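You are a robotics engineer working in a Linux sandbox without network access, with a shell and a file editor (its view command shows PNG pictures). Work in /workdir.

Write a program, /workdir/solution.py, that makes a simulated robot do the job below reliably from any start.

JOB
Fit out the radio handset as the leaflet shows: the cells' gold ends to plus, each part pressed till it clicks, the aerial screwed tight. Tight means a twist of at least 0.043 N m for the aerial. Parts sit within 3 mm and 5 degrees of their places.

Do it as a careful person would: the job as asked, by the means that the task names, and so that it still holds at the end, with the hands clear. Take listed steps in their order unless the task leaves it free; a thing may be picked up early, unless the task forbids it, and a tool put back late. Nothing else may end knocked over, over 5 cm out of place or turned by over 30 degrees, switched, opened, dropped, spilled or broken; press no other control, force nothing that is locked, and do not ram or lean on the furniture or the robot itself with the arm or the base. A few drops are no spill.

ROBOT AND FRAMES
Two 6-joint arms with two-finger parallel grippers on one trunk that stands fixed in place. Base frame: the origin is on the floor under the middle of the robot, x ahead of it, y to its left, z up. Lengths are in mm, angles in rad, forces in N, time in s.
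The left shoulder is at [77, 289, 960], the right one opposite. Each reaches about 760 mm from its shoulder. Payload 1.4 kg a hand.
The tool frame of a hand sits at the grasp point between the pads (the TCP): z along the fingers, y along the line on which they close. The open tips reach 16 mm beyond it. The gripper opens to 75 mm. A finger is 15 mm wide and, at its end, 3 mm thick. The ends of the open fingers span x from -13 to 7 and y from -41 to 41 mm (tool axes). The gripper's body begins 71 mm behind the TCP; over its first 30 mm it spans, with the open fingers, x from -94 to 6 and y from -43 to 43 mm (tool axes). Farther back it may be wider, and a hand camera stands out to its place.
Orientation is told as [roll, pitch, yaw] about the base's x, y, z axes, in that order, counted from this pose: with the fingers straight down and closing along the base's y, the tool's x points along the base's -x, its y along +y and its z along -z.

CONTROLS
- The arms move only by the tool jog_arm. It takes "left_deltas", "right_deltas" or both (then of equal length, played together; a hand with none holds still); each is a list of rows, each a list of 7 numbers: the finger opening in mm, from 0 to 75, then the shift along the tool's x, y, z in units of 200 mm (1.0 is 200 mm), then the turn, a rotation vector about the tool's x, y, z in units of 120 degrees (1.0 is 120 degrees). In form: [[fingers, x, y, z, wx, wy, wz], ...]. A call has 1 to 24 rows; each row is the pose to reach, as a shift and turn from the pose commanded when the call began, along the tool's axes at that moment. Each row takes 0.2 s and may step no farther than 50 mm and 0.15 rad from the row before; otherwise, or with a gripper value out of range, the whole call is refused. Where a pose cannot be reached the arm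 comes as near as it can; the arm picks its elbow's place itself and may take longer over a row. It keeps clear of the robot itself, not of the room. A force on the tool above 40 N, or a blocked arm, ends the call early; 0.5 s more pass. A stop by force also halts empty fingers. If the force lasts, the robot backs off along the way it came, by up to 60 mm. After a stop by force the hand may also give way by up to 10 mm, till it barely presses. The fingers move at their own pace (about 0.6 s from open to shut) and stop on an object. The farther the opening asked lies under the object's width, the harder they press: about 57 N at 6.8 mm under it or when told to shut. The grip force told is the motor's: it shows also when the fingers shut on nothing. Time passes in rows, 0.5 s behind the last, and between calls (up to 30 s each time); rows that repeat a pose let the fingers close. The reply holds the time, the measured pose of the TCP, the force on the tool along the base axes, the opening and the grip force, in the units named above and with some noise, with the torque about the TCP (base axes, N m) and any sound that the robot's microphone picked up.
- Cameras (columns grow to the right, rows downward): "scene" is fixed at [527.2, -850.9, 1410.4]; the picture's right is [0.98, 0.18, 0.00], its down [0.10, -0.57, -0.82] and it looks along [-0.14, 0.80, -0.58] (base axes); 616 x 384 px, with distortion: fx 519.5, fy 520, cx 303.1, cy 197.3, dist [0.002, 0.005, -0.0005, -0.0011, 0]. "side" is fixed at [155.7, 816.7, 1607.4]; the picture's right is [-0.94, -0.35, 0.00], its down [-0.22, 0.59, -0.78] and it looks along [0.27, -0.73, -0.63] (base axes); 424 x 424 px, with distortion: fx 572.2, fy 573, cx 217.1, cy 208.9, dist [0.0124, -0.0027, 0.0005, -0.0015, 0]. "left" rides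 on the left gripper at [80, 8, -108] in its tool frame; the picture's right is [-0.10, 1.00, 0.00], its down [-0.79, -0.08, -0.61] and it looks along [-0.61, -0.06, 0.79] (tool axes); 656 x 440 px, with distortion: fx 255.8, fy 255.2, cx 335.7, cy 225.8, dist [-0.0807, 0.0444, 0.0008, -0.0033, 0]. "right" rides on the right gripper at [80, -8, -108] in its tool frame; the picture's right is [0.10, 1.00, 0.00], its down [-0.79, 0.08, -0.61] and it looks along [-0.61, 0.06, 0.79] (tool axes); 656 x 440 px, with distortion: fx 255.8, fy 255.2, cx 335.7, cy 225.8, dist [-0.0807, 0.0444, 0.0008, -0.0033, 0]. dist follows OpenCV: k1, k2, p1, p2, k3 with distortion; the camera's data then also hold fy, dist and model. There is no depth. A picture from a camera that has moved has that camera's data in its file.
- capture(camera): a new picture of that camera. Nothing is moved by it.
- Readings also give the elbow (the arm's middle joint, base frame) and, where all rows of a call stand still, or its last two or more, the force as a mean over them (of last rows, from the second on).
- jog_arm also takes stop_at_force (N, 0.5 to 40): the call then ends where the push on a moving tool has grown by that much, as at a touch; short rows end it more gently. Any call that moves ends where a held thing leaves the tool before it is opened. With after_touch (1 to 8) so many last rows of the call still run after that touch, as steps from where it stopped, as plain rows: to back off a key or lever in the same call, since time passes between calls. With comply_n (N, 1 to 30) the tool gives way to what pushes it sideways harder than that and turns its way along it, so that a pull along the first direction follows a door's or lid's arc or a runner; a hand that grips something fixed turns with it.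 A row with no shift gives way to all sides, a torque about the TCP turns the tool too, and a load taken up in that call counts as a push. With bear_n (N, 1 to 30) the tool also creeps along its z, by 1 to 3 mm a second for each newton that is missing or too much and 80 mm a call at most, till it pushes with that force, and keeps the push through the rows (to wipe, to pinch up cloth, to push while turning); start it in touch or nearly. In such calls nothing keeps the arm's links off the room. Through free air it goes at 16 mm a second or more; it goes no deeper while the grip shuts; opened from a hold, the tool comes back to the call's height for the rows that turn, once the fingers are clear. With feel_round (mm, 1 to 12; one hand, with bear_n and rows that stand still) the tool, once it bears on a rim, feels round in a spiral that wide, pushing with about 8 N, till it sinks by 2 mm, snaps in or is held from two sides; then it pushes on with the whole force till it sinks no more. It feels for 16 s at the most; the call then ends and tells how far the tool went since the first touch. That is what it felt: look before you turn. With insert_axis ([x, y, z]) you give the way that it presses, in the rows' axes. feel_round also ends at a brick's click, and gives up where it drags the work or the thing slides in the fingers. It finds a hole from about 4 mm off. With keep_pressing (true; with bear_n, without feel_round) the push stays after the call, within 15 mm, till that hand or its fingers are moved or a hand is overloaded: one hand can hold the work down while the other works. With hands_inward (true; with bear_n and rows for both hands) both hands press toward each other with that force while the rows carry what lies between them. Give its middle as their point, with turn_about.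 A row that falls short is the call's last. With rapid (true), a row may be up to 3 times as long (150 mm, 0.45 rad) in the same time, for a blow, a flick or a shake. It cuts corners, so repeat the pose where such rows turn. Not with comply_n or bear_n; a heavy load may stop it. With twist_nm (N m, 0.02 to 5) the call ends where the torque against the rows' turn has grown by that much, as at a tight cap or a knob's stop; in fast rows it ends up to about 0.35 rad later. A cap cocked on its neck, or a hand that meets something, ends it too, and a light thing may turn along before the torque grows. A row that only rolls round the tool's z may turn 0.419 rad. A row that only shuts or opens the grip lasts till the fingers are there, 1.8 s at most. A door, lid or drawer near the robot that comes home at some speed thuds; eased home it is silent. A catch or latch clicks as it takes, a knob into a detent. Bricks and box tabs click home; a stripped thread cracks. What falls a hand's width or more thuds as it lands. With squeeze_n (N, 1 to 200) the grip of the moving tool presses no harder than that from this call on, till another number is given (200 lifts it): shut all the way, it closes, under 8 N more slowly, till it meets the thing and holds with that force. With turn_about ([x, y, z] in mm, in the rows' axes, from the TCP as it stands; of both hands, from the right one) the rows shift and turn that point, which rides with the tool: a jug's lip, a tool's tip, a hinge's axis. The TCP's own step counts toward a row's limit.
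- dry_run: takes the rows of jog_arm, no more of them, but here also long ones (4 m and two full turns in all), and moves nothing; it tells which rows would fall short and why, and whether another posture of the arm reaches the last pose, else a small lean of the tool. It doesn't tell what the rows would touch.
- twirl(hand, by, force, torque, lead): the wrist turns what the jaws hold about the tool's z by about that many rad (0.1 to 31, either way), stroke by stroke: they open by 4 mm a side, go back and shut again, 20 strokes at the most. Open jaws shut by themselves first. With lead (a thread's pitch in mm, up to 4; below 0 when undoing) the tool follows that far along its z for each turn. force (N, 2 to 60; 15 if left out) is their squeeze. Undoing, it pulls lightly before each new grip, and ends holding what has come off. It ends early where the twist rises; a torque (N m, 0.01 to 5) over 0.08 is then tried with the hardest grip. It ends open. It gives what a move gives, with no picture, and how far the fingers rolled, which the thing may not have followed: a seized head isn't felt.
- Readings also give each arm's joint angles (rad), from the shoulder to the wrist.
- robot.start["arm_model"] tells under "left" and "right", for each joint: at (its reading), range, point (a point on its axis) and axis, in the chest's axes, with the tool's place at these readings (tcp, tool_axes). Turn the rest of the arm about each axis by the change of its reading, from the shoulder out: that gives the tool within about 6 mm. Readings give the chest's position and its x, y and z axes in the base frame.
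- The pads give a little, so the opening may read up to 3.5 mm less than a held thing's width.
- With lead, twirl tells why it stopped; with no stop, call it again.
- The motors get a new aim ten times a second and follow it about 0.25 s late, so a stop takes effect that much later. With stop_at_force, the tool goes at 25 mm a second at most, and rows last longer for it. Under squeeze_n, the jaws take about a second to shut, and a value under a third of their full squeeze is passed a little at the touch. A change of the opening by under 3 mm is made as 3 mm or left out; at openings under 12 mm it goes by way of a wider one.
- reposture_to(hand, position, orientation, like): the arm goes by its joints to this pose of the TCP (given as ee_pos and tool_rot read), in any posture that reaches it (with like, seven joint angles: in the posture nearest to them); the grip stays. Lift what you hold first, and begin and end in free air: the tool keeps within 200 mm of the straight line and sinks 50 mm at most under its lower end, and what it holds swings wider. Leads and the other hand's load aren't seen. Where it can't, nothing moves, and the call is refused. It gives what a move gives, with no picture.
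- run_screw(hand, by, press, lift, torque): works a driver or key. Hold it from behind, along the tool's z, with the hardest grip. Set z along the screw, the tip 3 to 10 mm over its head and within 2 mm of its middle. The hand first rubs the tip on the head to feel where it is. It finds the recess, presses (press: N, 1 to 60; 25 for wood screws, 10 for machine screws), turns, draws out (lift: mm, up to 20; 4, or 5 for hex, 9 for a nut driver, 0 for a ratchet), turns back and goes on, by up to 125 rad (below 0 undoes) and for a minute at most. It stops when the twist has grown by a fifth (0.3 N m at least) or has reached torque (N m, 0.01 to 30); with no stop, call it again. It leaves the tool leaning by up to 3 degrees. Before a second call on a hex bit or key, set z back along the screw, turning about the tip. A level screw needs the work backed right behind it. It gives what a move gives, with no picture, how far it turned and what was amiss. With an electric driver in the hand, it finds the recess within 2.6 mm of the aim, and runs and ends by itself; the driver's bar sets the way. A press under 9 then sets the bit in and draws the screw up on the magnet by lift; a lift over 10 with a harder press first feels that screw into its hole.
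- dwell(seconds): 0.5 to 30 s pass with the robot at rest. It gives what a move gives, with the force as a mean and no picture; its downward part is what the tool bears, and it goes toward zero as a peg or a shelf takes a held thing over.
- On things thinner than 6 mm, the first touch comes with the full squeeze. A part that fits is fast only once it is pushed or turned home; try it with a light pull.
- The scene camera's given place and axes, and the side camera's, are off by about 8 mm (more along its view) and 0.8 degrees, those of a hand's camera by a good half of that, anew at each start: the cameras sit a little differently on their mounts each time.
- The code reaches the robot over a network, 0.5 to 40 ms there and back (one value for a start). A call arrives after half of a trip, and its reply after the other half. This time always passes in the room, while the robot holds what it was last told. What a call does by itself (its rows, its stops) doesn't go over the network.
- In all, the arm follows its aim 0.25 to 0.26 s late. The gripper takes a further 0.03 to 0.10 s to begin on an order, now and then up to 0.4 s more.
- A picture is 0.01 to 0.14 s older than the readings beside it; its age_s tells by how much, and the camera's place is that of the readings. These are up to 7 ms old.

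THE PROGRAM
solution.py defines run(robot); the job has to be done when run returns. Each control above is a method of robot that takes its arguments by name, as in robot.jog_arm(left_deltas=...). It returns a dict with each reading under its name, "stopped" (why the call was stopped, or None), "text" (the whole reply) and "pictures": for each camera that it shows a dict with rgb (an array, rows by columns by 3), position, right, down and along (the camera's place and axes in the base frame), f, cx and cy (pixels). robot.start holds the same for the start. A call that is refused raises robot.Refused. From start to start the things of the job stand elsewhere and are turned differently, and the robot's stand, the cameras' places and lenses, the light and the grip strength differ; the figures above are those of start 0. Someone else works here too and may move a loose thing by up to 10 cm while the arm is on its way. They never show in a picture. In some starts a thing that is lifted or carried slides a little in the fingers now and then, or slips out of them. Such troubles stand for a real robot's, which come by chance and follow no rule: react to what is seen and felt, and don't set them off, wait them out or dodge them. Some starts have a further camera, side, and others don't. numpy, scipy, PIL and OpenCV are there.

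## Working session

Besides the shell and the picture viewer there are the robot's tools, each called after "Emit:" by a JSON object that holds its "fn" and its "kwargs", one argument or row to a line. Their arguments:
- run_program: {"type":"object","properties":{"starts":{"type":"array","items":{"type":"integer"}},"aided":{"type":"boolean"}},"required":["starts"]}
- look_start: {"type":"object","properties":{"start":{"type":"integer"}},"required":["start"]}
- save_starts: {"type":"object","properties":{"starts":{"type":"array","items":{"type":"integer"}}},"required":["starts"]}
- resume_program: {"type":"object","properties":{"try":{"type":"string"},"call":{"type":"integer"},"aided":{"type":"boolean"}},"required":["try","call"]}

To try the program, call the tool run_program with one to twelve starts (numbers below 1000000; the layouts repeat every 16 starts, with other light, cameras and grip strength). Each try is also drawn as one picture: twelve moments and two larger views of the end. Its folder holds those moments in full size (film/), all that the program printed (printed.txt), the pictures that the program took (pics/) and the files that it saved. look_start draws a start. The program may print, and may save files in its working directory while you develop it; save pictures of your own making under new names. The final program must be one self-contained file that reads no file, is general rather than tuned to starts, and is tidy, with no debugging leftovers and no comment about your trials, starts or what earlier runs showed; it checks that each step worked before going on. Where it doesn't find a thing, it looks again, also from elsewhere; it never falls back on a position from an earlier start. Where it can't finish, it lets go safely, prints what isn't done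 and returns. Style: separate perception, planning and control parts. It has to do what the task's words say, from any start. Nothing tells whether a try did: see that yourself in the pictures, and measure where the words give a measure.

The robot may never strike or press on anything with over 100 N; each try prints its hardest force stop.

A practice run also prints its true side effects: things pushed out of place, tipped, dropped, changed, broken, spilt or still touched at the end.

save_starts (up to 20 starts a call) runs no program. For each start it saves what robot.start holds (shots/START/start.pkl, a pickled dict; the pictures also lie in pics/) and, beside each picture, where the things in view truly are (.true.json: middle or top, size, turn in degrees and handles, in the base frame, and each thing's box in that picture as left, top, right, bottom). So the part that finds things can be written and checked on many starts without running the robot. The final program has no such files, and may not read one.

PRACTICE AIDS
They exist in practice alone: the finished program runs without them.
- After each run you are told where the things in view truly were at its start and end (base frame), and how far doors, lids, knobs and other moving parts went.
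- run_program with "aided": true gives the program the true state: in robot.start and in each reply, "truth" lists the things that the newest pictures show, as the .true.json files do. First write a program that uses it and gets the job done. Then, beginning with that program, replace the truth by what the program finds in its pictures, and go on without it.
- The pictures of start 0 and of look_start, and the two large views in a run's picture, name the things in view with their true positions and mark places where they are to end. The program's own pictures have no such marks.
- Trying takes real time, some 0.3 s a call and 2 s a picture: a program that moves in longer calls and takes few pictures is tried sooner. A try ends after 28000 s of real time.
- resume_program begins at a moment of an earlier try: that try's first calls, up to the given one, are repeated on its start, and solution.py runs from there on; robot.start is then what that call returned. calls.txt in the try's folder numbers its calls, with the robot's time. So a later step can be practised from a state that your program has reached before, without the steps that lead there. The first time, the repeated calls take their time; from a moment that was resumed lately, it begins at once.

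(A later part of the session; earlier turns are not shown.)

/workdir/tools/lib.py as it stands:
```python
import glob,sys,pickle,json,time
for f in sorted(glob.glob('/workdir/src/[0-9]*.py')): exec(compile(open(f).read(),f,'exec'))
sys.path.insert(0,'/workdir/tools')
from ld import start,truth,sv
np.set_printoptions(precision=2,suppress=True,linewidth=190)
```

```bash
cd /workdir && cat src/26_parts.py src/27_room.py src/24_hand.py
```

```text
# ======================================================================================
# Perception: the loose parts. A part's frame lies at its middle, turned like the handset's
# when the part is in its seat.
# ======================================================================================

class Kind:
    """A sort of thing: its convex, coloured pieces and the ways it can rest on a level top."""

    def __init__(self, name, pieces, rests, axis=None):
        self.name, self.pieces, self.axis = name, pieces, axis
        self.solids = [points for _, points in pieces]
        self.points = np.vstack(self.solids)
        self.half = np.abs(self.points).max(0)
        self.rests = [shift(z=-apply(T, self.points)[:, 2].min()) @ T for T in rests]

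    def foot(self, T):
        return apply(T, self.points)[..., 2].min(-1)


def lying(points):
    return points[:, [2, 0, 1]]


def knob(colour):
    return Kind(colour + " knob", [(colour, lathe((-10.1, 7.2), (9.0, 7.2))),
                                   (colour, lathe((4.9, 8.75), (9.3, 8.75), (10.1, 7.95)))],
                [np.eye(4), turn(X, np.pi), turn(X, np.pi / 2 - 0.1)], Z)


CELL = Kind("cell", [("green", lying(lathe((-24.5, 7), (8, 7)))), ("gold", lying(lathe((8, 7), (24.5, 7))))],
            [np.eye(4)], X)
COVER = Kind("cover", [("black", block((-32.4, 32.4), (-26.9, 26.9), (-11.25, 11.25)))], [np.eye(4)])
CRYSTAL = Kind("crystal", [("orange", block((-8, 8), (-4, 4), (-12, 12)))],
               [turn(X, np.pi / 2), np.eye(4), turn(Y, np.pi / 2)])
RED_KNOB, BLUE_KNOB = knob("red"), knob("blue")
AERIAL = Kind("aerial", [("dark", lathe((-50, 7.25), (-23.3, 7.25), (-18, 2.8))),
                         ("dark", lathe((44.3, 3.3), (49, 3.3), (50, 2.3))), (None, lathe((-18, 2.4), (44, 2.4)))],
              [np.eye(4), turn(X, np.pi / 2 + 0.055)], Z)
HOLDER = Kind("holder", [("wood", block((-38, 38), (-75, 75), (-4, 4)))], [np.eye(4)])


def showing(view, colour, points):
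    """For each point 1 where the view shows this colour, 0 where another, NaN where nothing."""
    pixels = view.project(points).reshape(-1, 2)
    inside = view.inside(pixels)
    columns, rows = np.int32(np.where(inside[:, None], pixels + 0.5, 0)).T
    seen = inside & (view.blind_to(colour)[rows, columns] == 0)
    return np.where(seen, view.mask(colour)[rows, columns] / 255, np.nan).reshape(points.shape[:-1])


def mean_seen(values, axis):
    """Mean of the values that are not NaN, taken lower where they are few."""
    return np.nansum(values, axis) / (np.isfinite(values).sum(axis) + 0.3)


def blob_spots(views, kind, table):
    """Places where the views agree on a patch as coloured and as large as the kind's first piece."""
    colour, points = kind.pieces[0]
    sizes = np.sort(np.ptp(points, axis=0))
    least, most = 0.3 * sizes[0] * sizes[1], 2.6 * sizes[1] * sizes[2]
    heights, tracks = table + np.arange(2.0, 70.0, 3.0), []
    for view in views:
        _, _, stats, middles = cv2.connectedComponentsWithStats(view.mask(colour) & ~view.hidden)
        areas, middles = stats[1:, 4][stats[1:, 4] > 15], middles[1:][stats[1:, 4] > 15]
        if len(areas):
            track = np.stack([view.on_level(middles, height) for height in heights], 1)
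            local = apply(inverse(view.pose), track[:, 3])
            areas = areas * local[:, 2] ** 3 / np.linalg.norm(local, axis=1) / view.focal.prod()
            tracks += list(track[(areas > least) & (areas < most) & (np.linalg.norm(local, axis=1) < 700)])
    if not tracks:
        return []
    tracks = np.array(tracks)
    agreed = mean_seen(np.array([showing(view, colour, tracks) for view in views]), 0)
    weights = (agreed >= agreed.max(1, keepdims=True) - 0.03) * np.exp(-(heights - table) / 30)
    places = (tracks * weights[..., None]).sum(1) / weights.sum(1, keepdims=True)
    places, spots = places[agreed.max(1) > 0.55], []
    while len(places):
        near = np.linalg.norm(places[:, None] - places, axis=-1) < 6 + 0.25 * sizes[2]
        group = near[near.sum(1).argmax()]
        spots.append(np.median(places[group], 0))
        places = places[~group]
    return spots


def clear_views(views, kind, T, count=8):
    """The nearest views in which most of a thing at pose T would show."""
    points = apply(T, kind.points)
    views = [view for view in views if np.isfinite(showing(view, kind.pieces[0][0], points)).mean() > 0.6]
    return sorted(views, key=lambda view: np.linalg.norm(view.pose[:3, 3] - T[:3, 3]))[:count]


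def filling(views, pieces, poses):
    """How well the pieces' colours fill their shapes at each of these poses."""
    shares = []
    for colour, points in filter(operator.itemgetter(0), pieces):
        points = points[::max(1, len(points) // 12)]
        inner = np.vstack([points.mean(0) + share * (points - points.mean(0)) for share in (0.4, 0.8)])
        shares.append(mean_seen(np.array([showing(view, colour, apply(poses, inner)) for view in views]), (0, 2)))
    return 0.5 * (np.mean(shares, 0) + np.min(shares, 0))


def settled(kind, T, levels):
    """The nearest pose in which the thing rests on one of these levels, if there is one nearby."""
    for rest, level in itertools.product(kind.rests, levels):
        up, wanted = T[2, :3], rest[2, :3]
        if kind.axis is None:
            wanted = np.abs(wanted) * np.where(up < 0, -1, 1)
        else:
            along = wanted @ kind.axis
            wanted = along * kind.axis + np.sqrt(max(1 - along ** 2, 0)) * unit(up - (up @ kind.axis) * kind.axis)
        if up @ wanted > np.cos(0.13) and T[2, 3] - level - rest[2, 3] < 4:
            level_pose = T @ turn(np.cross(wanted, up), 1.0)
            level_pose[2, 3] = level + rest[2, 3]
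            return level_pose
    return None


def refine_part(views, kind, guess, levels):
    """Fits a part that lies about at the guessed pose. Returns its pose and how well it matched."""
    views, reach = clear_views(views, kind, guess), max(6.0, 0.25 * kind.half[:2].max())
    if not views:
        return guess, 0.0
    T, met, _ = fit_outline(views, kind.pieces, guess, spread([reach, reach, 2.0], [0.05, 0.05, 0.3]), reach, 1.0)
    level_pose = settled(kind, T, levels)
    if level_pose is not None:
        T, met, _ = fit_outline(views, kind.pieces, level_pose, spread([3, 3, 0.3], [0.003, 0.003, 0.1]), 3.0, 1.0)
    return T, met * min(1.0, filling(views, kind.pieces, T[None])[0] / 0.75)


def guesses(views, kind, spot, rest, levels):
    """The likeliest poses of a thing that rests in a given way with its first piece near a spot."""
    upright = kind.axis is not None and abs(rest[2, :3] @ kind.axis) > 0.9
    turns = turn(Z, np.linspace(0, 2 * np.pi, 1 if upright else 36, endpoint=False))
    turned = pose(position=spot) @ turns @ pose(rest[:3, :3]) @ pose(position=-kind.pieces[0][1].mean(0))
    lifts = np.array(levels) - kind.foot(turned[0])
    for lift in [*lifts[(lifts > -12) & (lifts < 14)], *[0.0] * int(lifts.max() < -3)]:
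        poses = pose(position=block((-3, 0, 3), (-3, 0, 3), (lift,)))[:, None] @ turned
        fills = filling(views, kind.pieces, poses.reshape(-1, 4, 4)).reshape(poses.shape[:2])
        best = fills.max(0).argmax()
        for k in [best, (best + 9) % 36] if kind.axis is None else [best]:
            if fills[:, k].max() > max(0.45, fills.max() - 0.15):
                yield poses[fills[:, k].argmax(), k]


def find_parts(views, kind, levels, least=0.45):
    """Poses of all things of a kind in the views, the best match first; levels start with the table's."""
    found = []
    for spot in blob_spots(views, kind, levels[0]):
        near = clear_views(views, kind, pose(position=spot))
        for index, rest in enumerate(kind.rests if near else ()):
            fits = [refine_part(views, kind, guess, levels) for guess in guesses(near, kind, spot, rest, levels)]
            found += [(T, met - 0.04 * (index > 0)) for T, met in fits]
    kept = []
    for T, met in sorted(found, key=lambda fit: -fit[1]):
        if met > least and all(np.linalg.norm((T - other)[:3, 3]) > 13 for other, _ in kept):
            kept.append((T, met))
    return kept


def visible_share(view, kind, T):
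    """How much of a part at pose T the view would show."""
    colour, points = kind.pieces[0]
    points = np.vstack([points, (points + points.mean(0)) / 2])
    return np.isfinite(showing(view, colour, apply(T, points))).mean()


def spot_part(view, kind, rough, doubt):
    """The pose of a part that rests within doubt mm of a rough pose, from one near view; None if it is not there."""
    T, match, _ = fit_outline([view], kind.pieces, rough, spread([doubt, doubt, 0.6, 0.003, 0.003, doubt / 40]),
                              2 + 1.2 * doubt)
    seen = match > 0.45 and visible_share(view, kind, T) > 0.55 and filling([view], kind.pieces[:1], T[None])[0] > 0.3
    return T if seen else None


def spot_held_part(view, mount, kind, held, slides):
    """A held part's pose in the tool frame, and whether it has slipped; None if it does not show. It is taken to
    sit about at held unless it fits far better after a slide in these directions or a swing between the pads."""
    view = copy.copy(view)
    view.pose = mount
    play = np.diag(np.square([0.6, 0.4, 0.6, 0.01, 0.015, 0.01]))
    slips = np.array([np.append(2.5 * slide * (1, 0, 1), np.zeros(3)) for slide in slides]
                     + [0.05 * np.append(np.cross(Y, held[:3, 3] - 10 * Z), Y)])
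    T, match, _ = fit_outline([view], kind.pieces, held, np.linalg.inv(play), 2.0)
    fits = [(match, T, False)]
    for reach in (3.0, 7.0, 12.0):
        T, match, _ = fit_outline([view], kind.pieces, held, np.linalg.inv(play + slips.T @ slips), reach)
        fits.append((match - 0.15 - 0.01 * np.linalg.norm((T - held)[:3, 3]), T, True))
    match, T, slipped = max(fits, key=operator.itemgetter(0))
    #D log("      fits", [round(float(f[0]), 2) for f in fits])
    return (T, slipped) if match > 0.35 else None


# ======================================================================================
# Perception: what else stands on the table
# ======================================================================================

Box = collections.namedtuple("Box", "pose half")


def spanned(T, *spans):
    """The box with these spans along the axes of a pose."""
    spans = np.array(spans, float)
    return Box(T @ pose(position=spans.mean(1)), np.ptp(spans, axis=1) / 2)


def textured_points(views):
    """Places of the marks that two views have in common."""
    sift, matcher, marked, points = cv2.SIFT_create(700), cv2.BFMatcher(), [], [np.zeros((0, 3))]
    for view in views:
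        marks, looks = sift.detectAndCompute(np.uint8(np.clip(200 * view.grey, 0, 255)), ~view.hidden)
        if len(marks) > 2:
            marked.append((view.pose[:3, 3], unit(view.rays([m.pt for m in marks]) @ view.pose[:3, :3].T), looks))
    for (eye, rays, looks), (other_eye, other_rays, other_looks) in itertools.combinations(marked, 2):
        pairs = np.array([(a.queryIdx, a.trainIdx) for a, b in matcher.knnMatch(looks, other_looks, k=2)
                          if a.distance < 0.75 * b.distance], int).reshape(-1, 2)
        u, v, base = rays[pairs[:, 0]], other_rays[pairs[:, 1]], other_eye - eye
        cosine = (u * v).sum(1)
        sine2 = np.maximum(1 - cosine ** 2, 1e-9)
        near, far = (u @ base - cosine * (v @ base)) / sine2, (cosine * (u @ base) - v @ base) / sine2
        first, second = eye + near[:, None] * u, other_eye + far[:, None] * v
        good = (sine2 > 0.03) & (np.minimum(near, far) > 80) & (near < 800) & (np.linalg.norm(first - second, axis=1) < 5)
        points.append((first + second)[good] / 2)
    return np.vstack(points)


def find_leaflet(views, table, rng):
    """A box round the leaflet that leans back behind the parts, or None if none shows."""
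    points = textured_points(views)
    points = points[(points[:, 2] > table + 12) & (points[:, 2] < table + 320)]
    points = points[np.unique(np.round(points / 6), axis=0, return_index=True)[1]]
    if len(points) < 30:
        return None
    corners = points[rng.integers(len(points), size=(3, 3000))]
    normals = unit(np.cross(corners[1] - corners[0], corners[2] - corners[0]))
    near = np.abs(normals @ points.T - (normals * corners[0]).sum(1, keepdims=True)) < 4
    support = near.sum(1) * (np.linalg.norm(normals[:, :2], axis=1) > 0.7)
    if support.max() < max(30, 0.1 * len(points)):
        return None
    near = near[support.argmax()]
    for _ in range(3):
        middle = points[near].mean(0)
        normal = np.linalg.svd(points[near] - middle, full_matrices=False)[2][2]
        near = np.abs((points - middle) @ normal) < 5
    normal = normal * np.sign(normal[2])
    along = unit(np.cross(Z, normal))
    up = np.cross(normal, along)
    left, right = np.percentile((points[near] - middle) @ along, (1, 99))
    more = max(45.0, 440 - (right - left))
    foot = pose(np.column_stack([along, up, normal]), middle + up * (table - middle[2]) / up[2])
    return spanned(foot, (left - more, right + more), (0, 320), (-80, 3))


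def paleness(views, height, step):
    """A grid over the table at some height, and the share of the views that show its points pale."""
    xs, ys = np.arange(100, 850, step), np.arange(-800, 600, step)
    grid = np.stack([*np.meshgrid(xs, ys, indexing="ij"), np.full((len(xs), len(ys)), height)], -1)
    pale = np.array([showing(view, "pale", grid) for view in views])
    return grid, np.where(np.isfinite(pale).sum(0) > 2, mean_seen(pale, 0), np.nan)


def within(points, boxes, margin):
    return np.any([(np.abs(apply(inverse(box.pose), points)) <= box.half + margin).all(-1) for box in boxes], 0)


def find_clutter(views, table, known):
    """Boxes round the low things that are not among the known boxes."""
    grid, pale = paleness(views, table + 10, 5.0)
    labels, count = ndimage.label(ndimage.binary_opening((pale < 0.17) & ~within(grid, known, 14), np.ones((3, 3))))
    boxes = []
    for label in range(1, count + 1):
        middle, size, angle = cv2.minAreaRect(np.float32(grid[labels == label][:, :2]))
        if max(size) < 170:
            boxes.append(Box(shift(*middle, table + 18) @ turn(Z, np.radians(angle)), np.append(size, 28) / 2 + 4))
    return boxes


def find_ground(views, table, known):
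    """Points of the table top near the known boxes that lie well away from its edges."""
    grid, pale = paleness(views, table, 10.0)
    top = ndimage.binary_fill_holes((pale > 0.6) | within(grid, known, 12))
    return grid[(ndimage.distance_transform_edt(top, sampling=10.0) > 45) & within(grid, known, 110)]


# ======================================================================================
# Perception: the hand's own shape, in the tool's frame
# ======================================================================================

TIP = 15.3
# sections of a finger: z, x of its back and of its front, thickness
FINGER = np.array([[TIP, -4.9, 6.1, 2.9], [0.0, -18.5, 6.5, 5.0], [-13.0, -29.0, 7.0, 7.4], [-20.0, -35.0, 7.0, 9.8],
                   [-38.0, -55.0, 7.0, 17.0], [-55.0, -88.0, 7.0, 24.0], [-71.0, -90.0, 7.0, 24.5]])
PALM = block((-94, 8), (-47, 47), (-101, -60))


def hand_mask(view, mount, opening, margin=2):
    """255 where the hand fills the picture of its own camera."""
    mask = np.zeros(view.grey.shape, np.uint8)
    sections = [block((back, front), (opening / 2, opening / 2 + thick), (z,)) for z, back, front, thick in FINGER]
    solids = [np.vstack(pair) * (1, sign, 1) for pair in itertools.pairwise(sections) for sign in (1, -1)]
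    for solid in solids + [PALM]:
        corners = view.pixels(apply(inverse(mount), solid))
        cv2.fillConvexPoly(mask, cv2.convexHull(np.int32(np.round(corners))), 255)
    mask[int(corners[:, 1].min()) + 60:] = 255
    return cv2.dilate(mask, np.ones((2 * margin + 1,) * 2, np.uint8))
```

```bash
cd /workdir && cat src/20_view.py src/21_handset.py src/25_calibration.py
```

```text
# ======================================================================================
# Perception: pictures
# ======================================================================================

# hue and its tolerance in degrees, range of saturation, range of brightness
COLOURS = {
    "red": (0, 13, 0.38, 1.0, 0.15, 9.0),
    "blue": (221, 16, 0.30, 1.0, 0.15, 9.0),
    "orange": (22, 6.5, 0.45, 1.0, 0.35, 9.0),
    "wood": (31, 6, 0.28, 0.60, 0.45, 9.0),
    "gold": (46, 10, 0.38, 1.0, 0.30, 9.0),
    "green": (138, 42, 0.11, 1.0, 0.12, 0.75),
    "black": (0, 180, 0.0, 0.25, 0.0, 0.47),
    "dark": (0, 180, 0.0, 1.0, 0.0, 0.50),
    "pale": (0, 180, 0.0, 0.16, 0.55, 9.0),
}


def white_of(picture):
    """The colour that bright, pale surfaces have in a picture."""
    sample = cv2.blur(np.asarray(picture["rgb"], np.float32), (5, 5))[::4, ::4].reshape(-1, 3)
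    level = sample.mean(-1)
    pale = (np.ptp(sample, axis=-1) < 0.35 * level) & (sample.max(-1) < 250)
    if pale.sum() > 100:
        sample, level = sample[pale], level[pale]
    return np.maximum(np.median(sample[level >= 0.6 * np.percentile(level, 97)], 0), 1.0)


class View:
    """A white-balanced picture, its lens, and the pose of the camera that took it."""

    def __init__(self, picture, white=None):
        self.focal = np.array([picture["f"], picture.get("fy", picture["f"])])
        self.centre = np.array([picture["cx"], picture["cy"]])
        self.dist = np.array(picture.get("dist", np.zeros(5)), float)
        axes = np.array([picture["right"], picture["down"], picture["along"]], float).T
        self.pose = pose(Rotation.from_matrix(axes).as_matrix(), picture["position"])
        self._paint(picture["rgb"] / (white_of(picture) if white is None else white))

    def _paint(self, rgb):
        self.rgb = np.float32(rgb)
        self.grey = self.rgb.mean(-1)
        self.hsv = np.moveaxis(cv2.cvtColor(cv2.GaussianBlur(self.rgb, (0, 0), 0.8), cv2.COLOR_RGB2HSV), -1, 0)
        self.hidden, self.lookalikes = np.zeros(self.grey.shape, np.uint8), {}
        self._masks, self._likenesses = {}, {}

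    def repainted(self, rgb):
        """Another picture through the same lens, in the camera's own frame."""
        other = copy.copy(self)
        other.pose = np.eye(4)
        other._paint(rgb)
        return other

    def pixels(self, points):
        """Pixels of points given in the camera's frame."""
        k1, k2, p1, p2, k3 = self.dist
        x, y = np.moveaxis(np.clip(points[..., :2] / np.maximum(points[..., 2:], 1e-3), -3, 3), -1, 0)
        r2 = x * x + y * y
        gain = 1 + r2 * (k1 + r2 * (k2 + r2 * k3))
        return self.centre + self.focal * np.stack([x * gain + 2 * p1 * x * y + p2 * (r2 + 2 * x * x),
                                                    y * gain + 2 * p2 * x * y + p1 * (r2 + 2 * y * y)], -1)

    def project(self, points):
        return self.pixels(apply(inverse(self.pose), points))

    def rays(self, pixels):
        """Directions, in the camera's frame, in which these pixels look."""
        pixels = np.asarray(pixels, float)
        lens = np.array([[self.focal[0], 0, self.centre[0]], [0, self.focal[1], self.centre[1]], [0, 0, 1]])
        flat = cv2.undistortPointsIter(pixels.reshape(-1, 1, 2), lens, self.dist, None, None, (3, 30, 1e-8))
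        return np.concatenate([flat.reshape(pixels.shape), np.ones(pixels.shape[:-1] + (1,))], -1)

    def on_level(self, pixels, height):
        """Points at this height that the pixels show."""
        rays = self.rays(pixels) @ self.pose[:3, :3].T
        return self.pose[:3, 3] + rays * (height - self.pose[2, 3]) / np.minimum(rays[..., 2:], -1e-3)

    def inside(self, pixels, margin=2):
        size = np.array(self.grey.shape[::-1])
        return ((pixels >= margin) & (pixels <= size - 1 - margin)).all(-1)

    @staticmethod
    def sample(image, pixels):
        """Values of an image at a two-dimensional array of pixels."""
        return cv2.remap(image, pixels.astype(np.float32), None, cv2.INTER_LINEAR, borderMode=cv2.BORDER_REPLICATE)

    def mask(self, colour):
        """255 where the picture has this colour, else 0."""
        if colour not in self._masks:
            hue, width, dull, vivid, dark, bright = COLOURS[colour]
            h, s, v = self.hsv
            match = (np.abs((h - hue + 180) % 360 - 180) <= width) & (s >= dull) & (s <= vivid)
            match &= (v >= dark) & (v <= bright)
            self._masks[colour] = np.uint8(255) * match
        return self._masks[colour]

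    def likeness(self, colour):
        """How near each pixel comes to a colour, from 0 to 1, in shade as in light."""
        if colour not in self._likenesses:
            hue, width, dull, vivid, _, bright = COLOURS[colour]
            h, s, v = self.hsv
            self._likenesses[colour] = (ramp(np.abs((h - hue + 180) % 360 - 180), 1.8 * width, width)
                                        * ramp(s, 0.35 * dull - 0.01, 1.1 * dull) * ramp(s, 1.6 * vivid, vivid)
                                        * ramp(v, 1.6 * bright, 0.6 * bright))
        return self._likenesses[colour]

    def covered_by(self, solids):
        """255 where these convex solids show, or nearly."""
        cover = np.zeros_like(self.hidden)
        for points in solids:
            if apply(inverse(self.pose), points)[:, 2].min() > 10:
                cv2.fillConvexPoly(cover, cv2.convexHull(np.int32(np.round(self.project(points)))), 255)
        return cv2.dilate(cover, np.ones((5, 5), np.uint8))

    def hide(self, solids, lookalikes=()):
        """A copy of the view that is blind where these solids are, and blind to a colour where its lookalikes are."""
        other = copy.copy(self)
        other.hidden = self.hidden | self.covered_by(solids)
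        other.lookalikes = {colour: self.covered_by(alike) for colour, alike in lookalikes}
        return other

    def blind_to(self, colour):
        return self.hidden | self.lookalikes[colour] if colour in self.lookalikes else self.hidden


def ramp(values, none, full):
    return np.clip((values - none) / (full - none), 0, 1)


def peak_offset(before, top, after):
    """Where a parabola through three neighbouring values has its top."""
    return 0.5 * (before - after) / np.minimum(before - 2 * top + after, -1e-9)


# ======================================================================================
# Perception: the handset. Its frame lies on the table under its middle, with x toward the
# blue stick and y toward the aerial.
# ======================================================================================

FACE = 30.0
RINGS = {"red": np.array([-60.0, -8.0, FACE]), "blue": np.array([60.0, -8.0, FACE])}
RING_PLACES = np.array(list(RINGS.values()))
RING_RADIUS = 18.92
RING_TINT = {"red": np.float32([1.0, -0.5, -0.5]), "blue": np.float32([-0.8, -0.2, 1.0])}
# text, middle, width and height of the lettering on the face
WORDS = (("CRYSTAL", -40.08, 28.47, 30.2, 5.3), ("AERIAL", -0.18, 25.48, 27.4, 5.5),
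         ("TWIN", 33.10, 40.14, 21.0, 6.0), ("STICK", 58.66, 40.21, 24.4, 6.1),
         ("DRIVE", -60.29, -35.81, 22.6, 5.7), ("TURN", 59.48, -35.81, 20.8, 5.4))
PRINT_STEP = 0.4


def face_grid(x, y, columns, rows):
    """Points of the face in a patch of so many steps to each side of (x, y)."""
    u, v = np.meshgrid(np.arange(-columns, columns + 1), np.arange(rows, -rows - 1, -1))
    return np.stack([x + PRINT_STEP * u, y + PRINT_STEP * v, np.full(u.shape, FACE)], -1)


@functools.cache
def lettering(text, width, height):
    """How dark lettering of this size looks, with a small border round it."""
    sheet = np.zeros((200, 160 * len(text)), np.uint8)
    cv2.putText(sheet, text, (20, 150), cv2.FONT_HERSHEY_DUPLEX, 4, 255, 14, cv2.LINE_AA)
    left, top, wide, high = cv2.boundingRect(sheet)
    scale = np.array([wide / width, -high / height])
    sheet = cv2.GaussianBlur(sheet.astype(np.float32), (0, 0), 0.3 * scale[0], sigmaY=-0.3 * scale[1])
    grid = face_grid(0, 0, int((width / 2 + 1.5) / PRINT_STEP), int((height / 2 + 1.5) / PRINT_STEP))
    return -View.sample(sheet, grid[..., :2] * scale + (left + wide / 2 - 0.5, top + high / 2 - 0.5))


def find_words(view, to_camera, reach):
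    """Places on the face and pixels of the words that show within reach mm of where they should."""
    places, pixels, margin = [], [], int(reach / PRINT_STEP) + 2
    for text, x, y, width, height in WORDS:
        pattern = lettering(text, width, height)
        grid = view.pixels(apply(to_camera, face_grid(x, y, pattern.shape[1] // 2 + margin,
                                                      pattern.shape[0] // 2 + margin)))
        zoom = [np.linalg.norm(np.diff(grid, axis=a), axis=-1).mean() for a in (1, 0)]
        letters = grid[margin:-margin, margin:-margin]
        if min(zoom) < 0.16 or not view.inside(letters, 0).all() or view.sample(view.hidden, letters).mean() > 50:
            continue
        pattern = cv2.GaussianBlur(pattern, (0, 0), 0.9 / zoom[0], sigmaY=0.9 / zoom[1])
        score = cv2.matchTemplate(view.sample(view.grey, grid), pattern, cv2.TM_CCOEFF_NORMED)
        _, best, _, (column, row) = cv2.minMaxLoc(score)
        if best > 0.7 and 0 < column < 2 * margin and 0 < row < 2 * margin:
            du = column + peak_offset(*score[row, column - 1:column + 2]) - margin
            dv = row + peak_offset(*score[row - 1:row + 2, column]) - margin
            places.append((x, y, FACE))
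            pixels.append(view.pixels(apply(to_camera, (x + du * PRINT_STEP, y - dv * PRINT_STEP, FACE))))
    return np.reshape(places, (-1, 3)), np.reshape(pixels, (-1, 2))


def find_ring_edges(view, to_camera, reach):
    """Places, pixels and outward directions in the picture of points on the coloured rings' rims."""
    angles = np.linspace(0, 2 * np.pi, 32, endpoint=False)
    spokes = np.stack([np.cos(angles), np.sin(angles), 0 * angles], -1)
    radii = RING_RADIUS + np.arange(-reach - 2.4, reach + 2.5, 0.2)
    rows, found = np.arange(len(angles)), []
    for colour, middle in RINGS.items():
        grid = view.pixels(apply(to_camera, middle + spokes[:, None] * radii[:, None]))
        rgb = ndimage.gaussian_filter1d(view.sample(view.rgb, grid), 2.5, axis=1)
        tint, grey = rgb @ RING_TINT[colour], rgb.min(-1)
        fall = -np.gradient(tint, axis=1)
        at = 12 + fall[:, 12:-12].argmax(1)
        inner, outer = tint[rows, at - 10], tint[rows, at + 10]
        good = ((inner - outer > 0.12) & (outer < 0.5 * inner) & (grey[rows, at + 10] > 1.2 * grey[rows, at - 10])
                & (at > 12) & (at < len(radii) - 13) & view.inside(grid).all(1)
                & (view.sample(view.hidden, grid)[rows, at] == 0))
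        radius = radii[at] + 0.2 * np.clip(peak_offset(*(fall[rows, at + k] for k in (-1, 0, 1))), -1, 1)
        places = middle + RING_RADIUS * spokes
        along = view.pixels(apply(to_camera, places + np.cross(Z, spokes))) - view.pixels(apply(to_camera, places))
        found.append(np.hstack([places, view.pixels(apply(to_camera, middle + radius[:, None] * spokes)),
                                unit(along[:, ::-1] * (1, -1))])[good])
    return np.split(np.vstack(found), (3, 5), axis=1)


def track_handset(view, camera, doubt):
    """Refines a camera's pose in the handset's frame, which may be off by doubt mm.

    Returns the pose and the information on its twist, or None if too little of the face shows."""
    prior, x = spread([2 * doubt] * 3, [doubt / 100] * 3), np.zeros(6)
    for reach in (doubt, max(doubt / 2, 2.5), 2.0, 1.5):
        to_camera = inverse(camera @ twist(x))
        words, word_pixels = find_words(view, to_camera, reach)
        rim, rim_pixels, outward = find_ring_edges(view, to_camera, reach)
        if 6 * len(words) + len(rim) < 20:
            return None

        def residuals(xs):
            shown = view.pixels(apply(inverse(camera @ twist(xs)), np.vstack([words, rim])))
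            return np.hstack([(shown[:, :len(words)] - word_pixels).reshape(len(xs), -1) / 0.25,
                              ((shown[:, len(words):] - rim_pixels) * outward).sum(-1) / 0.5])

        x, information, errors = robust_fit(residuals, x, [0.01] * 3 + [1e-4] * 3, prior)
    words_met = (np.abs(errors[:2 * len(words)]).reshape(-1, 2).max(1) < 3).sum()
    rim_met = (np.abs(errors[2 * len(words):]) < 2).sum()
    if words_met < 1 or 6 * words_met + rim_met < max(26, 0.6 * (6 * len(words) + len(rim))):
        return None
    return camera @ twist(x), information


def ring_blobs(view, colour):
    """Middle pixels and long radii of the blobs of a colour that surround something dark."""
    mask = view.mask(colour)
    blobs = []
    for contour in cv2.findContours(mask, cv2.RETR_EXTERNAL, cv2.CHAIN_APPROX_NONE)[0]:
        hull = cv2.convexHull(contour)
        if len(hull) >= 6 and cv2.contourArea(hull) > 80:
            filled = cv2.fillConvexPoly(np.zeros_like(mask), hull, 1) > 0
            if 0.2 < mask[filled].mean() / 255 < 0.85:
                middle, axes, _ = cv2.fitEllipse(hull)
                blobs.append((middle, max(axes) / 2))
    return blobs


def find_handset(view):
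    """Searches the whole picture; returns what track_handset does, for a handset that lies flat."""
    for (red, red_size), (blue, blue_size) in itertools.product(ring_blobs(view, "red"), ring_blobs(view, "blue")):
        rays = view.rays([red, blue]) @ view.pose[:3, :3].T
        if unit(rays)[:, 2].max() > -0.25:
            continue
        rays /= -rays[:, 2:]
        span = rays[1] - rays[0]
        rays *= np.linalg.norm(RINGS["blue"] - RINGS["red"]) / max(np.linalg.norm(span), 1e-6)
        radii = np.array([red_size, blue_size]) * (rays @ view.pose[:3, 2]) / view.focal[0]
        if (np.abs(np.log(radii / RING_RADIUS)) > 0.45).any():
            continue
        handset = (pose(position=view.pose[:3, 3] + rays[0]) @ turn(Z, np.arctan2(span[1], span[0]))
                   @ pose(position=-RINGS["red"]))
        found = track_handset(view, inverse(handset) @ view.pose, 7.0)
        if found and tilt_of(view.pose @ inverse(found[0])) < 0.2:
            return found
    return None


# ======================================================================================
# Perception: where the hands truly are
# ======================================================================================

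BACKLASH = np.array([3.4, 1.0, 0.3, 0.8, 1.8, 1.1]) / 1000
WRIST_SAG = 0.009
# the end of the finger on the tool's +y side, with y counted from its pad
FINGER_END = np.array([[6.1, 0.1, 15.3], [6.1, 2.9, 15.3], [-4.9, 0.1, 15.3], [-18.5, 0.1, 0.0],
                       [7.0, 0.1, -13.0], [7.0, 7.2, -13.0]])


class ArmModel:
    """Turns an arm's motor angles into the true poses of its tool and camera."""

    # how large the errors of the joints' zeros, of the camera's mount and of the arm's base tend to be
    DOUBTS = ([0.025, 0.012, 0.012, 0.05, 0.05, 0.06] + [4, 4, 4, 0.007, 0.007, 0.007]
              + [2, 2, 2, 0.012, 0.012, 1e-5])

    def __init__(self, side, told_mount, errors=np.zeros(18)):
        foot = pose(position=ARM_BASE * (1, SIDES[side], 1))
        self.side, self.told_mount, self.errors, self.zeros = side, told_mount, errors, errors[..., :6]
        self.mount = told_mount @ twist(errors[..., 6:12])
        self.base = foot @ twist(errors[..., 12:]) @ inverse(foot)

    @staticmethod
    def bending(q, drive):
        """How far the links lie from their motors, which last drove them in these directions."""
        sag = WRIST_SAG * np.sin(q[..., 1:4].sum(-1, keepdims=True)) * np.eye(6)[3]
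        return sag - BACKLASH * drive

    def joints(self, motors, drive):
        return motors + self.zeros + self.bending(motors, drive)

    def motors(self, joints, drive=0.0):
        return joints - self.zeros - self.bending(joints, drive)

    def tool(self, joints):
        return self.base @ forward(self.side, joints)

    def camera(self, motors, drive):
        return self.tool(self.joints(motors, drive)) @ self.mount

    def solve(self, tool):
        return backward(self.side, inverse(self.base) @ tool)

    def room(self, joints):
        return joint_room(self.motors(joints))


# a posture, and the camera's pose toward the handset with the information on it
Sighting = collections.namedtuple("Sighting", "side motors drive camera information")


def weigher(information, sigmas):
    """Matrix that scales an error to standard deviations, given further independent noise."""
    return np.linalg.cholesky(np.linalg.inv(np.linalg.inv(information + 1e-6 * np.eye(6))
                                            + np.diag(np.square(sigmas)))).T


def measure_mount(views, mount, opening):
    """The tool's pose in its camera's frame by the finger ends in the views, and the information on it."""
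    view = views[0].repainted(np.percentile([view.rgb for view in views], 70, axis=0))
    finger = FINGER_END + (0, opening / 2, 0)
    tool, met, information = fit_outline([view], [("black", finger), ("black", finger * (1, -1, 1))],
                                         inverse(mount), spread([5] * 3, [0.01] * 3), 8)
    return (tool, information) if met > 0.4 else None


def sight_handset(shots):
    return [Sighting(side, motors, drive, *found) for side, motors, drive, view in shots
            if (found := find_handset(view))]


def mean_handset(models, sightings, table=None):
    """The pose of the handset, flat on the table, on which the sightings agree."""
    poses = np.array([models[s.side].camera(s.motors, s.drive) @ inverse(s.camera) for s in sightings])
    x, y, z = np.median(poses[:, :3, 3], 0)
    return shift(x, y, table or z) @ turn(Z, np.angle(np.exp(1j * heading_of(poses)).sum()))


def calibrate(models, sightings, fingers):
    """Fits the arms' errors to their views of the handset and of their own fingers.

    Returns the new models, the handset's pose and the typical misfit in standard deviations."""
    rough = mean_handset(models, sightings)
    sightings = [s._replace(information=weigher(s.information, [0.3] * 3 + [0.001] * 3)) for s in sightings]

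    def unpack(xs):
        handset = rough @ pose(position=xs[..., :3]) @ turn(Z, xs[..., 3])
        return handset, {side: ArmModel(side, models[side].told_mount, xs[..., 4 + 18 * k:22 + 18 * k])
                         for k, side in enumerate(SIDES)}

    def residuals(xs):
        (handset, fitted), out = unpack(xs[:, None]), []
        for side, model in fitted.items():
            if seen := [np.array(column) for column in zip(*(s[1:] for s in sightings if s.side == side))]:
                misfit = untwist(inverse(handset @ seen[2]) @ model.camera(*seen[:2]))
                out.append(seen[3] @ misfit[..., None])
            if fingers.get(side):
                tool, information = fingers[side]
                misfit = untwist(pose(position=-tool[:3, 3]) @ inverse(pose(tool[:3, :3]) @ model.mount))
                out.append(misfit @ weigher(information, [0.15] * 3 + [0.003] * 3).T)
        return np.hstack([errors.reshape(len(xs), -1) for errors in out])

    sigmas = np.array([50, 50, 50, 0.2] + 2 * ArmModel.DOUBTS)
    x, _, errors = robust_fit(residuals, 0 * sigmas, 1e-4 * sigmas, spread(sigmas), rounds=12)
    handset, fitted = unpack(x)
    return fitted, handset, np.percentile(np.abs(errors), 80)


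def place_handset(view, camera, information, rough, table, doubt):
    """The pose of the handset in the frame of a view, from the camera's pose toward it and from
    its lying flat on the table within doubt mm of a rough pose."""
    weights = weigher(information, [0.02] * 3 + [1e-4] * 3)
    rough = shift(*rough[:2, 3], table) @ turn(Z, heading_of(rough))

    def residuals(xs):
        return untwist(inverse(rough @ twist(xs) @ camera) @ view.pose) @ weights.T

    prior = spread([doubt, doubt, 0.8, 0.006, 0.006, doubt / 120])
    first = untwist(inverse(rough) @ view.pose @ inverse(camera))
    return rough @ twist(robust_fit(residuals, first, [0.01] * 3 + [1e-4] * 3, prior, rounds=5)[0])
```

```bash
cd /workdir && cat src/23_outline.py; cat tools/lg.sh tools/ed.py; ls tools exp; ls runs | tail -8
```

```text
# ======================================================================================
# Perception: outlines of the parts
# ======================================================================================

def lathe(*rings):
    """Points of a round solid about z, from the heights and radii of its rings."""
    angles = np.linspace(0, 2 * np.pi, 28, endpoint=False)
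    return np.vstack([np.stack([r * np.cos(angles), r * np.sin(angles), np.full(len(angles), z)], -1)
                      for z, r in rings])


def block(*spans):
    """Corners of a box from its span along each axis."""
    return np.array(list(itertools.product(*spans)), float)


def outline(view, T, pieces):
    """Points on the visible edges of convex pieces at pose T; a piece without a colour only hides others.

    Yields for each stretch its colour, the points in the part's frame, their pixels, and the directions in
    the picture in which the colour ends."""
    shown = [view.project(apply(T, points)) for _, points in pieces]
    corners = [cv2.convexHull(p.astype(np.float32), returnPoints=False)[:, 0] for p in shown]
    distances = [np.linalg.norm(apply(T, points.mean(0)) - view.pose[:3, 3]) for _, points in pieces]
    for index, (colour, points) in enumerate(pieces):
        if colour is None:
            continue
        ring = np.append(corners[index], corners[index][0])
        sides = np.diff(shown[index][ring], axis=0)
        run = np.append(0, np.cumsum(np.linalg.norm(sides, axis=1)))
        count = int(np.clip(run[-1] / 2, 12, 80))
        at = (np.arange(count) + 0.5) * run[-1] / count
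        places = np.stack([np.interp(at, run, points[ring, k]) for k in range(3)], -1)
        outward = unit(sides[np.clip(np.searchsorted(run, at) - 1, 0, len(sides) - 1)][:, ::-1] * (1, -1))
        pixels = view.project(apply(T, places))
        stretches = [[colour, 1, np.ones(count, bool)]]
        for other, (other_colour, _) in enumerate(pieces):
            if other != index:
                hull = shown[other][corners[other]].astype(np.float32)
                depth = np.array([cv2.pointPolygonTest(hull, p, True) for p in (pixels + 1.5 * outward).tolist()])
                stretches[0][2] &= depth < -1
                if other_colour not in (None, colour) and distances[other] > distances[index]:
                    stretches.append([other_colour, -1, depth > 2.5])
        for shade, sign, keep in stretches:
            keep = keep & view.inside(pixels, 4) & (view.sample(view.blind_to(shade), pixels[None])[0] == 0)
            if keep.any():
                yield shade, places[keep], pixels[keep], sign * outward[keep]


def edge_offsets(view, colour, pixels, outward, reach):
    """How far out from each pixel a patch of this colour ends; NaN where it does not nearby."""
    steps = np.arange(-reach - 2.5, reach + 2.6, 0.5)
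    like = view.sample(view.likeness(colour), pixels[:, None] + outward[:, None] * steps[:, None])
    fall = (like[:, :-8] + like[:, 2:-6] - like[:, 6:-2] - like[:, 8:]) / 2
    ends = (fall[:, 1:-1] > 0.2) & (fall[:, 1:-1] >= np.maximum(fall[:, :-2], fall[:, 2:]))
    middles = steps[5:-5]
    offsets, found = middles[(ends * fall[:, 1:-1] / (1 + (middles / reach) ** 2)).argmax(1)], ends.any(1)
    window = np.linspace(-2.5, 2.5, 11)
    for _ in range(3):
        rgb = view.sample(view.rgb, pixels[:, None] + outward[:, None] * (offsets[:, None] + window)[..., None])
        beyond = rgb[:, -2:].mean(1, keepdims=True)
        contrast = rgb[:, :2].mean(1, keepdims=True) - beyond
        strength = np.maximum((contrast ** 2).sum(-1), 1e-6)
        share = np.clip(((rgb - beyond) * contrast).sum(-1) / strength, 0, 1)
        offsets = offsets + 5.5 * (share.mean(1) - 0.5)
    return np.where(found & (strength[:, 0] > 0.03), offsets, np.nan)


def fit_outline(views, pieces, guess, prior, reach, slack=0.01):
    """Moves a part from a guessed pose till its outline meets the edges in the views.

    prior is the information on a twist in the axes of the views' frame, about the part's origin;
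    reach is how many mm the guess may be off, slack by how many the views may disagree. Returns
    the pose, the share of the outline that met an edge less the share that lies within a larger
    patch, and the information gained."""
    anchor = pose(position=guess[:3, 3])
    zooms = [view.focal[0] / np.linalg.norm(view.pose[:3, 3] - guess[:3, 3]) for view in views]
    # each view has a shift of its own, and a swelling of its outlines
    prior = linalg.block_diag(prior, spread(*[(slack * zoom, slack * zoom, 0.4) for zoom in zooms]))

    def moved(xs):
        return anchor @ twist(xs[..., :6]) @ inverse(anchor) @ guess

    x = np.zeros(len(prior))
    for millimetres in (reach, reach / 2, 1.5, 1.0):
        edges, sought, spilt = [], 0, 0
        for index, (view, zoom) in enumerate(zip(views, zooms)):
            own = slice(6 + 3 * index, 8 + 3 * index)
            for colour, places, pixels, outward in outline(view, moved(x), pieces):
                pixels = pixels + x[own]
                offsets = edge_offsets(view, colour, pixels, outward, np.ceil(max(2.0, millimetres * zoom)))
                good = ~np.isnan(offsets)
                edges.append((view, own, places[good], (pixels + offsets[:, None] * outward)[good], outward[good]))
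                sought += len(good)
                spilt += (view.sample(view.mask(colour), (pixels + 3 * outward)[None])[0][~good] > 127).sum()
        if sum(len(edge[2]) for edge in edges) < 8:
            return guess, 0.0, np.zeros((6, 6))

        def residuals(xs):
            poses = moved(xs)
            return np.hstack([((view.project(apply(poses, places)) + xs[:, None, own] - pixels) * outward).sum(-1)
                              + xs[:, None, own.stop] for view, own, places, pixels, outward in edges]) / 0.6

        steps = [0.01] * 3 + [1e-4] * 3 + [0.01] * (len(x) - 6)
        x, information, errors = robust_fit(residuals, x, steps, prior, rounds=3)
    match = ((np.abs(errors) < 2.1).sum() - spilt) / sought
    return moved(x), match, information[:6, :6]


#!/bin/bash
# lg.sh RUN [from-pattern [lines]]
f=$(ls -d /workdir/runs/$1* | tail -1)/log.txt
python3 - "$f" "$2" "${3:-400}" <<'PY'
import sys,re
s=open(sys.argv[1]).read()
s=re.sub(r' +fits (\[.*\])\n +\[(d\d+)\]\n(.*)',r'\3 \1 \2',s); s=re.sub(r' +\[(d\d+)\]\n(.*)',r'\2 \1',s); s=re.sub(r'\[ +','[',s); s=re.sub(r'(?<=\S) +',' ',s)
L=s.split('\n'); i=next((k for k,l in enumerate(L) if re.search(sys.argv[2],l)),0)
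print('\n'.join(l[:190] for l in L[i:i+int(sys.argv[3])]))
PY
def sub(f,a,b,n=1):
    f='/workdir/src/'+f; s=open(f).read(); assert s.count(a)>=1,(f,a); open(f,'w').write(s.replace(a,b) if n==0 else s.replace(a,b,n))
def between(f,a,b,new):
    f='/workdir/src/'+f; s=open(f).read(); i=s.index(a); j=s.index(b,i+len(a)) if b else len(s); open(f,'w').write(s[:i]+new+s[j:])
exp:
collect.py
dev.py
e1.py
e2.py
e3.py
e4.py
e5.py
e6.py
log.py
survey.py
world.py

tools:
ae.py
ae2.py
ba0.py
ba1.py
ba2.py
base0.py
base1.py
base2.py
bay.py
bay2.py
cal0.py
cal1.py
cal2.py
cal3.py
cal4.py
cal5.py
cal6.py
cal7.py
cal8.py
cal9.py
cam.py
col0.py
col1.py
dims.py
ed.py
ih.py
kin0.py
layouts.py
ld.py
lg.sh
lib.py
mk.sh
mo.py
ortho.py
parts0.py
pf0.py
pf1.py
pf2.py
pf3.py
pl0.py
pl1.py
plus.py
rm0.py
sec.py
sec2.py
sv0.py
tips0.py
tips1.py
top.py
v1.py
v2.py
026_start12
027_start12
028_start0
029_start0
030_start0
031_start0
031_start1
031_start2
```

View /workdir/start0/pics/000_scene.png

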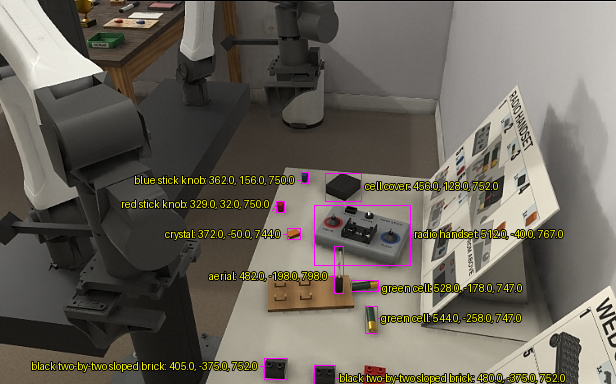

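```bash
cd /workdir && cat tools/plus.py; ls -t tmp | head -30; ls shots | head -40; cat runs/031_start0/printed.txt | head
```

```text
exec(open('/workdir/tools/sv0.py').read())
ims=[]
for i in range(16):
    m,H,V,d=recal(i); u,v=np.meshgrid(np.arange(-95,95,.5),np.arange(65,-65,-.5)); P=apply(H,np.stack([u,v,0*u+31],-1))
    c=[(np.isfinite(showing(x,'red',P[::8,::8])).mean()*1000-np.linalg.norm(x.pose[:3,3]-H[:3,3]),k) for k,x in enumerate(V)]; x=V[max(c)[1]]
    ims.append(x.sample(u8(x.rgb),x.project(P)))
montage(ims,4)
a.png
o2
world15.pkl
o1
world7.pkl
world14.pkl
world6.pkl
world13.pkl
world5.pkl
world4.pkl
world12.pkl
world11.pkl
world3.pkl
world10.pkl
world2.pkl
world9.pkl
world1.pkl
world8.pkl
world0.pkl
oldw
src_v1
b.png
st024.pkl
st.pkl
ortho.npy
right1.png
right0.png
left1.png
left0.png
side1.png
0
1
10
11
12
13
14
15
2
3
4
5
6
7
8
9
  TROUBLE the second cell is not where it was clock 239.8
  look round 0
  TROUBLE there is no way to set the second cell down clock 356.8
The handset is fitted out.
```

```bash
cd /workdir && cat tools/sv0.py exp/world.py tools/pl0.py; timeout 550 python3 tools/plus.py
```

```text
exec(open('/workdir/tools/lib.py').read())
def mkview(d):
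    v=View.__new__(View); v.__dict__.update(d); v._paint(v.rgb)
    if 'hidden' in d: v.hidden=d['hidden']
    return v
def u8(rgb): return (np.clip(rgb/1.25,0,1)**.8*255).astype(np.uint8)
def survey(i):
    d=pickle.load(open(sorted(glob.glob(f'/workdir/runs/*_start{i}/survey.pkl'))[-1],'rb'))
    d['views']={s:[mkview(x[0]) for x in d['shots'][s]] for s in SIDES}; return d
def montage(ims,n,s=1,name='a'):
    ims=[cv2.resize(m,None,fx=s,fy=s,interpolation=cv2.INTER_AREA if s<1 else cv2.INTER_CUBIC) for m in ims]; ims+=[ims[0]*0]*(-len(ims)%n)
    sv(name,np.vstack([np.hstack(ims[k:k+n]) for k in range(0,len(ims),n)]))

def crop(v,T,pcs,size=150):
    c=v.project(apply(T,np.vstack([p for _,p in pcs]))); m=((c.min(0)+c.max(0))/2); h=np.ptp(c,axis=0).max()/2+8; z=size/(2*h)
    M=np.array([[z,0,-(m[0]-h)*z],[0,z,-(m[1]-h)*z]]); im=cv2.warpAffine(u8(v.rgb),M,(size,size),flags=cv2.INTER_CUBIC)
    for col,pl,px,o in outline(v,T,pcs):
        e=edge_offsets(v,col,px,o,3)
        for p,k in zip(px,e): cv2.circle(im,tuple((M@np.r_[p,1]).round().astype(int).tolist()),1,(0,255,0) if abs(k)<1.3 else (255,0,255) if k!=k else (255,255,0),-1)
    return im
exec(open('/workdir/exp/world.py').read())
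import os
def recal(i):
    d=survey(i); models={s:ArmModel(s,d['models'][s][0],np.r_[d['models'][s][1],np.zeros(6)][:18]) for s in SIDES}; S=[Sighting(s,*x[-4:]) for s in SIDES for x in d['seen'][s]]
    shots=[(s,v,q,dr) for s in SIDES for v,(_,q,dr) in zip(d['views'][s],d['shots'][s])]; F={}
    for s in SIDES:
        F[s]=measure_mount(d['views'][s],models[s].told_mount,75.)
    m,H,mis=calibrate(models,S,F)
    for s,v,q,dr in shots: v.pose=m[s].camera(q,dr); v.hidden=hand_mask(v,m[s].mount,75.)
    return m,H,[v for _,v,_,_ in shots],d
def world(i):
    f=f'/workdir/tmp/world{i}.pkl'
    if not os.path.exists(f):
        m,H,V,d=recal(i); w=build_world(V,H,np.random.default_rng(0))
        pickle.dump(dict(H=H,models={s:(m[s].told_mount,m[s].errors,d['models'][s][2]) for s in m},parts=[p.pose for p in w.parts],holder=w.holder,fixtures=[tuple(b) for b in w.fixtures],ground=w.ground),open(f,'wb'))
    d=pickle.load(open(f,'rb')); w=World(d['H']); w.holder=d['holder']; w.fixtures=[Box(*b) for b in d['fixtures']]; w.ground=d['ground']
    for p,T in zip(w.parts,d['parts']): p.pose=T
    return w,{s:ArmModel(s,*d['models'][s][:2]) for s in SIDES}
def build_world(views,H,rng):
    w=World(H)
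    for kind in dict.fromkeys(p.kind for p in w.parts):
        for p,(T,met) in zip([p for p in w.parts if p.kind is kind],find_parts(views,kind,w.levels)): p.pose=T
    f=find_parts(views,HOLDER,w.levels); w.holder=f[0][0] if f else None
    b=find_leaflet(views,w.table,rng); w.fixtures=[b] if b else []
    w.ground=find_ground(views,w.table,w.boxes()[:14]+w.boxes()[14+len(w.fixtures):])
    w.fixtures=w.fixtures+find_clutter(views,w.table,w.boxes())
    return w
exec(open('/workdir/tools/sv0.py').read())
def lean(T): return int(round(np.degrees(np.pi-tilt_of(T))*np.sign(-T[2,0]+1e-6)))
def plan(w,M):
    out=[]
    for p in w.parts:
        s=p.name.split()[0][:3]+':'
        for k in range(5):
            r=Route(M,w,p); g=r.grip()
            if g is None: s+='NOGRIP'; break
            c,side,hold,T,sk=g; dst=r.destination(side,hold)
            if dst is None: s+='NODEST'; break
            s+=' %.0f%s%d%s>%d'%(c,side[0].upper(),lean(T),'s'*(sk!=0)+'e'*(hold.cost>3),lean(dst[1]))
            balls=np.vstack([hand_balls(hold.width),part_balls(p.kind,inverse(hold.tool))]); m=M[side]
            if free_path(m,m.solve(raised(m,T,30)),m.solve(raised(m,dst[1],35+p.travel*dst[0])),balls,w,w.boxes(p)) is None: s+='NOPATH'
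            if free_path(m,m.solve(park_pose(side)),m.solve(raised(m,T,85 if p.kind is AERIAL else 40)),hand_balls(min(75,hold.width+16)),w,w.boxes()) is None: s+='NOWAY'
            if dst[0]: break
            p.pose=dst[1]@inverse(hold.tool)
        else: s+='LOOP'
        p.seated=True
        if p.kind is AERIAL: st=plan_stroke(M,w,p); s+=' NOSTROKE' if st is None else ' @%d/%d'%(np.degrees(st[2]),lean(st[1]))
        elif plan_poke(M,w,p,apply(p.seat,p.kind.half*Z),6. if p.kind is CELL else 0) is None: s+='NOPOKE'
        out.append(s)
    return '|'.join(out)
if __name__=='__main__':
  for i in map(int,sys.argv[1:]):
    w,M=world(i); t0=time.time(); s=plan(w,M); print(i,'%.0fs'%(time.time()-t0),s,flush=True)
```

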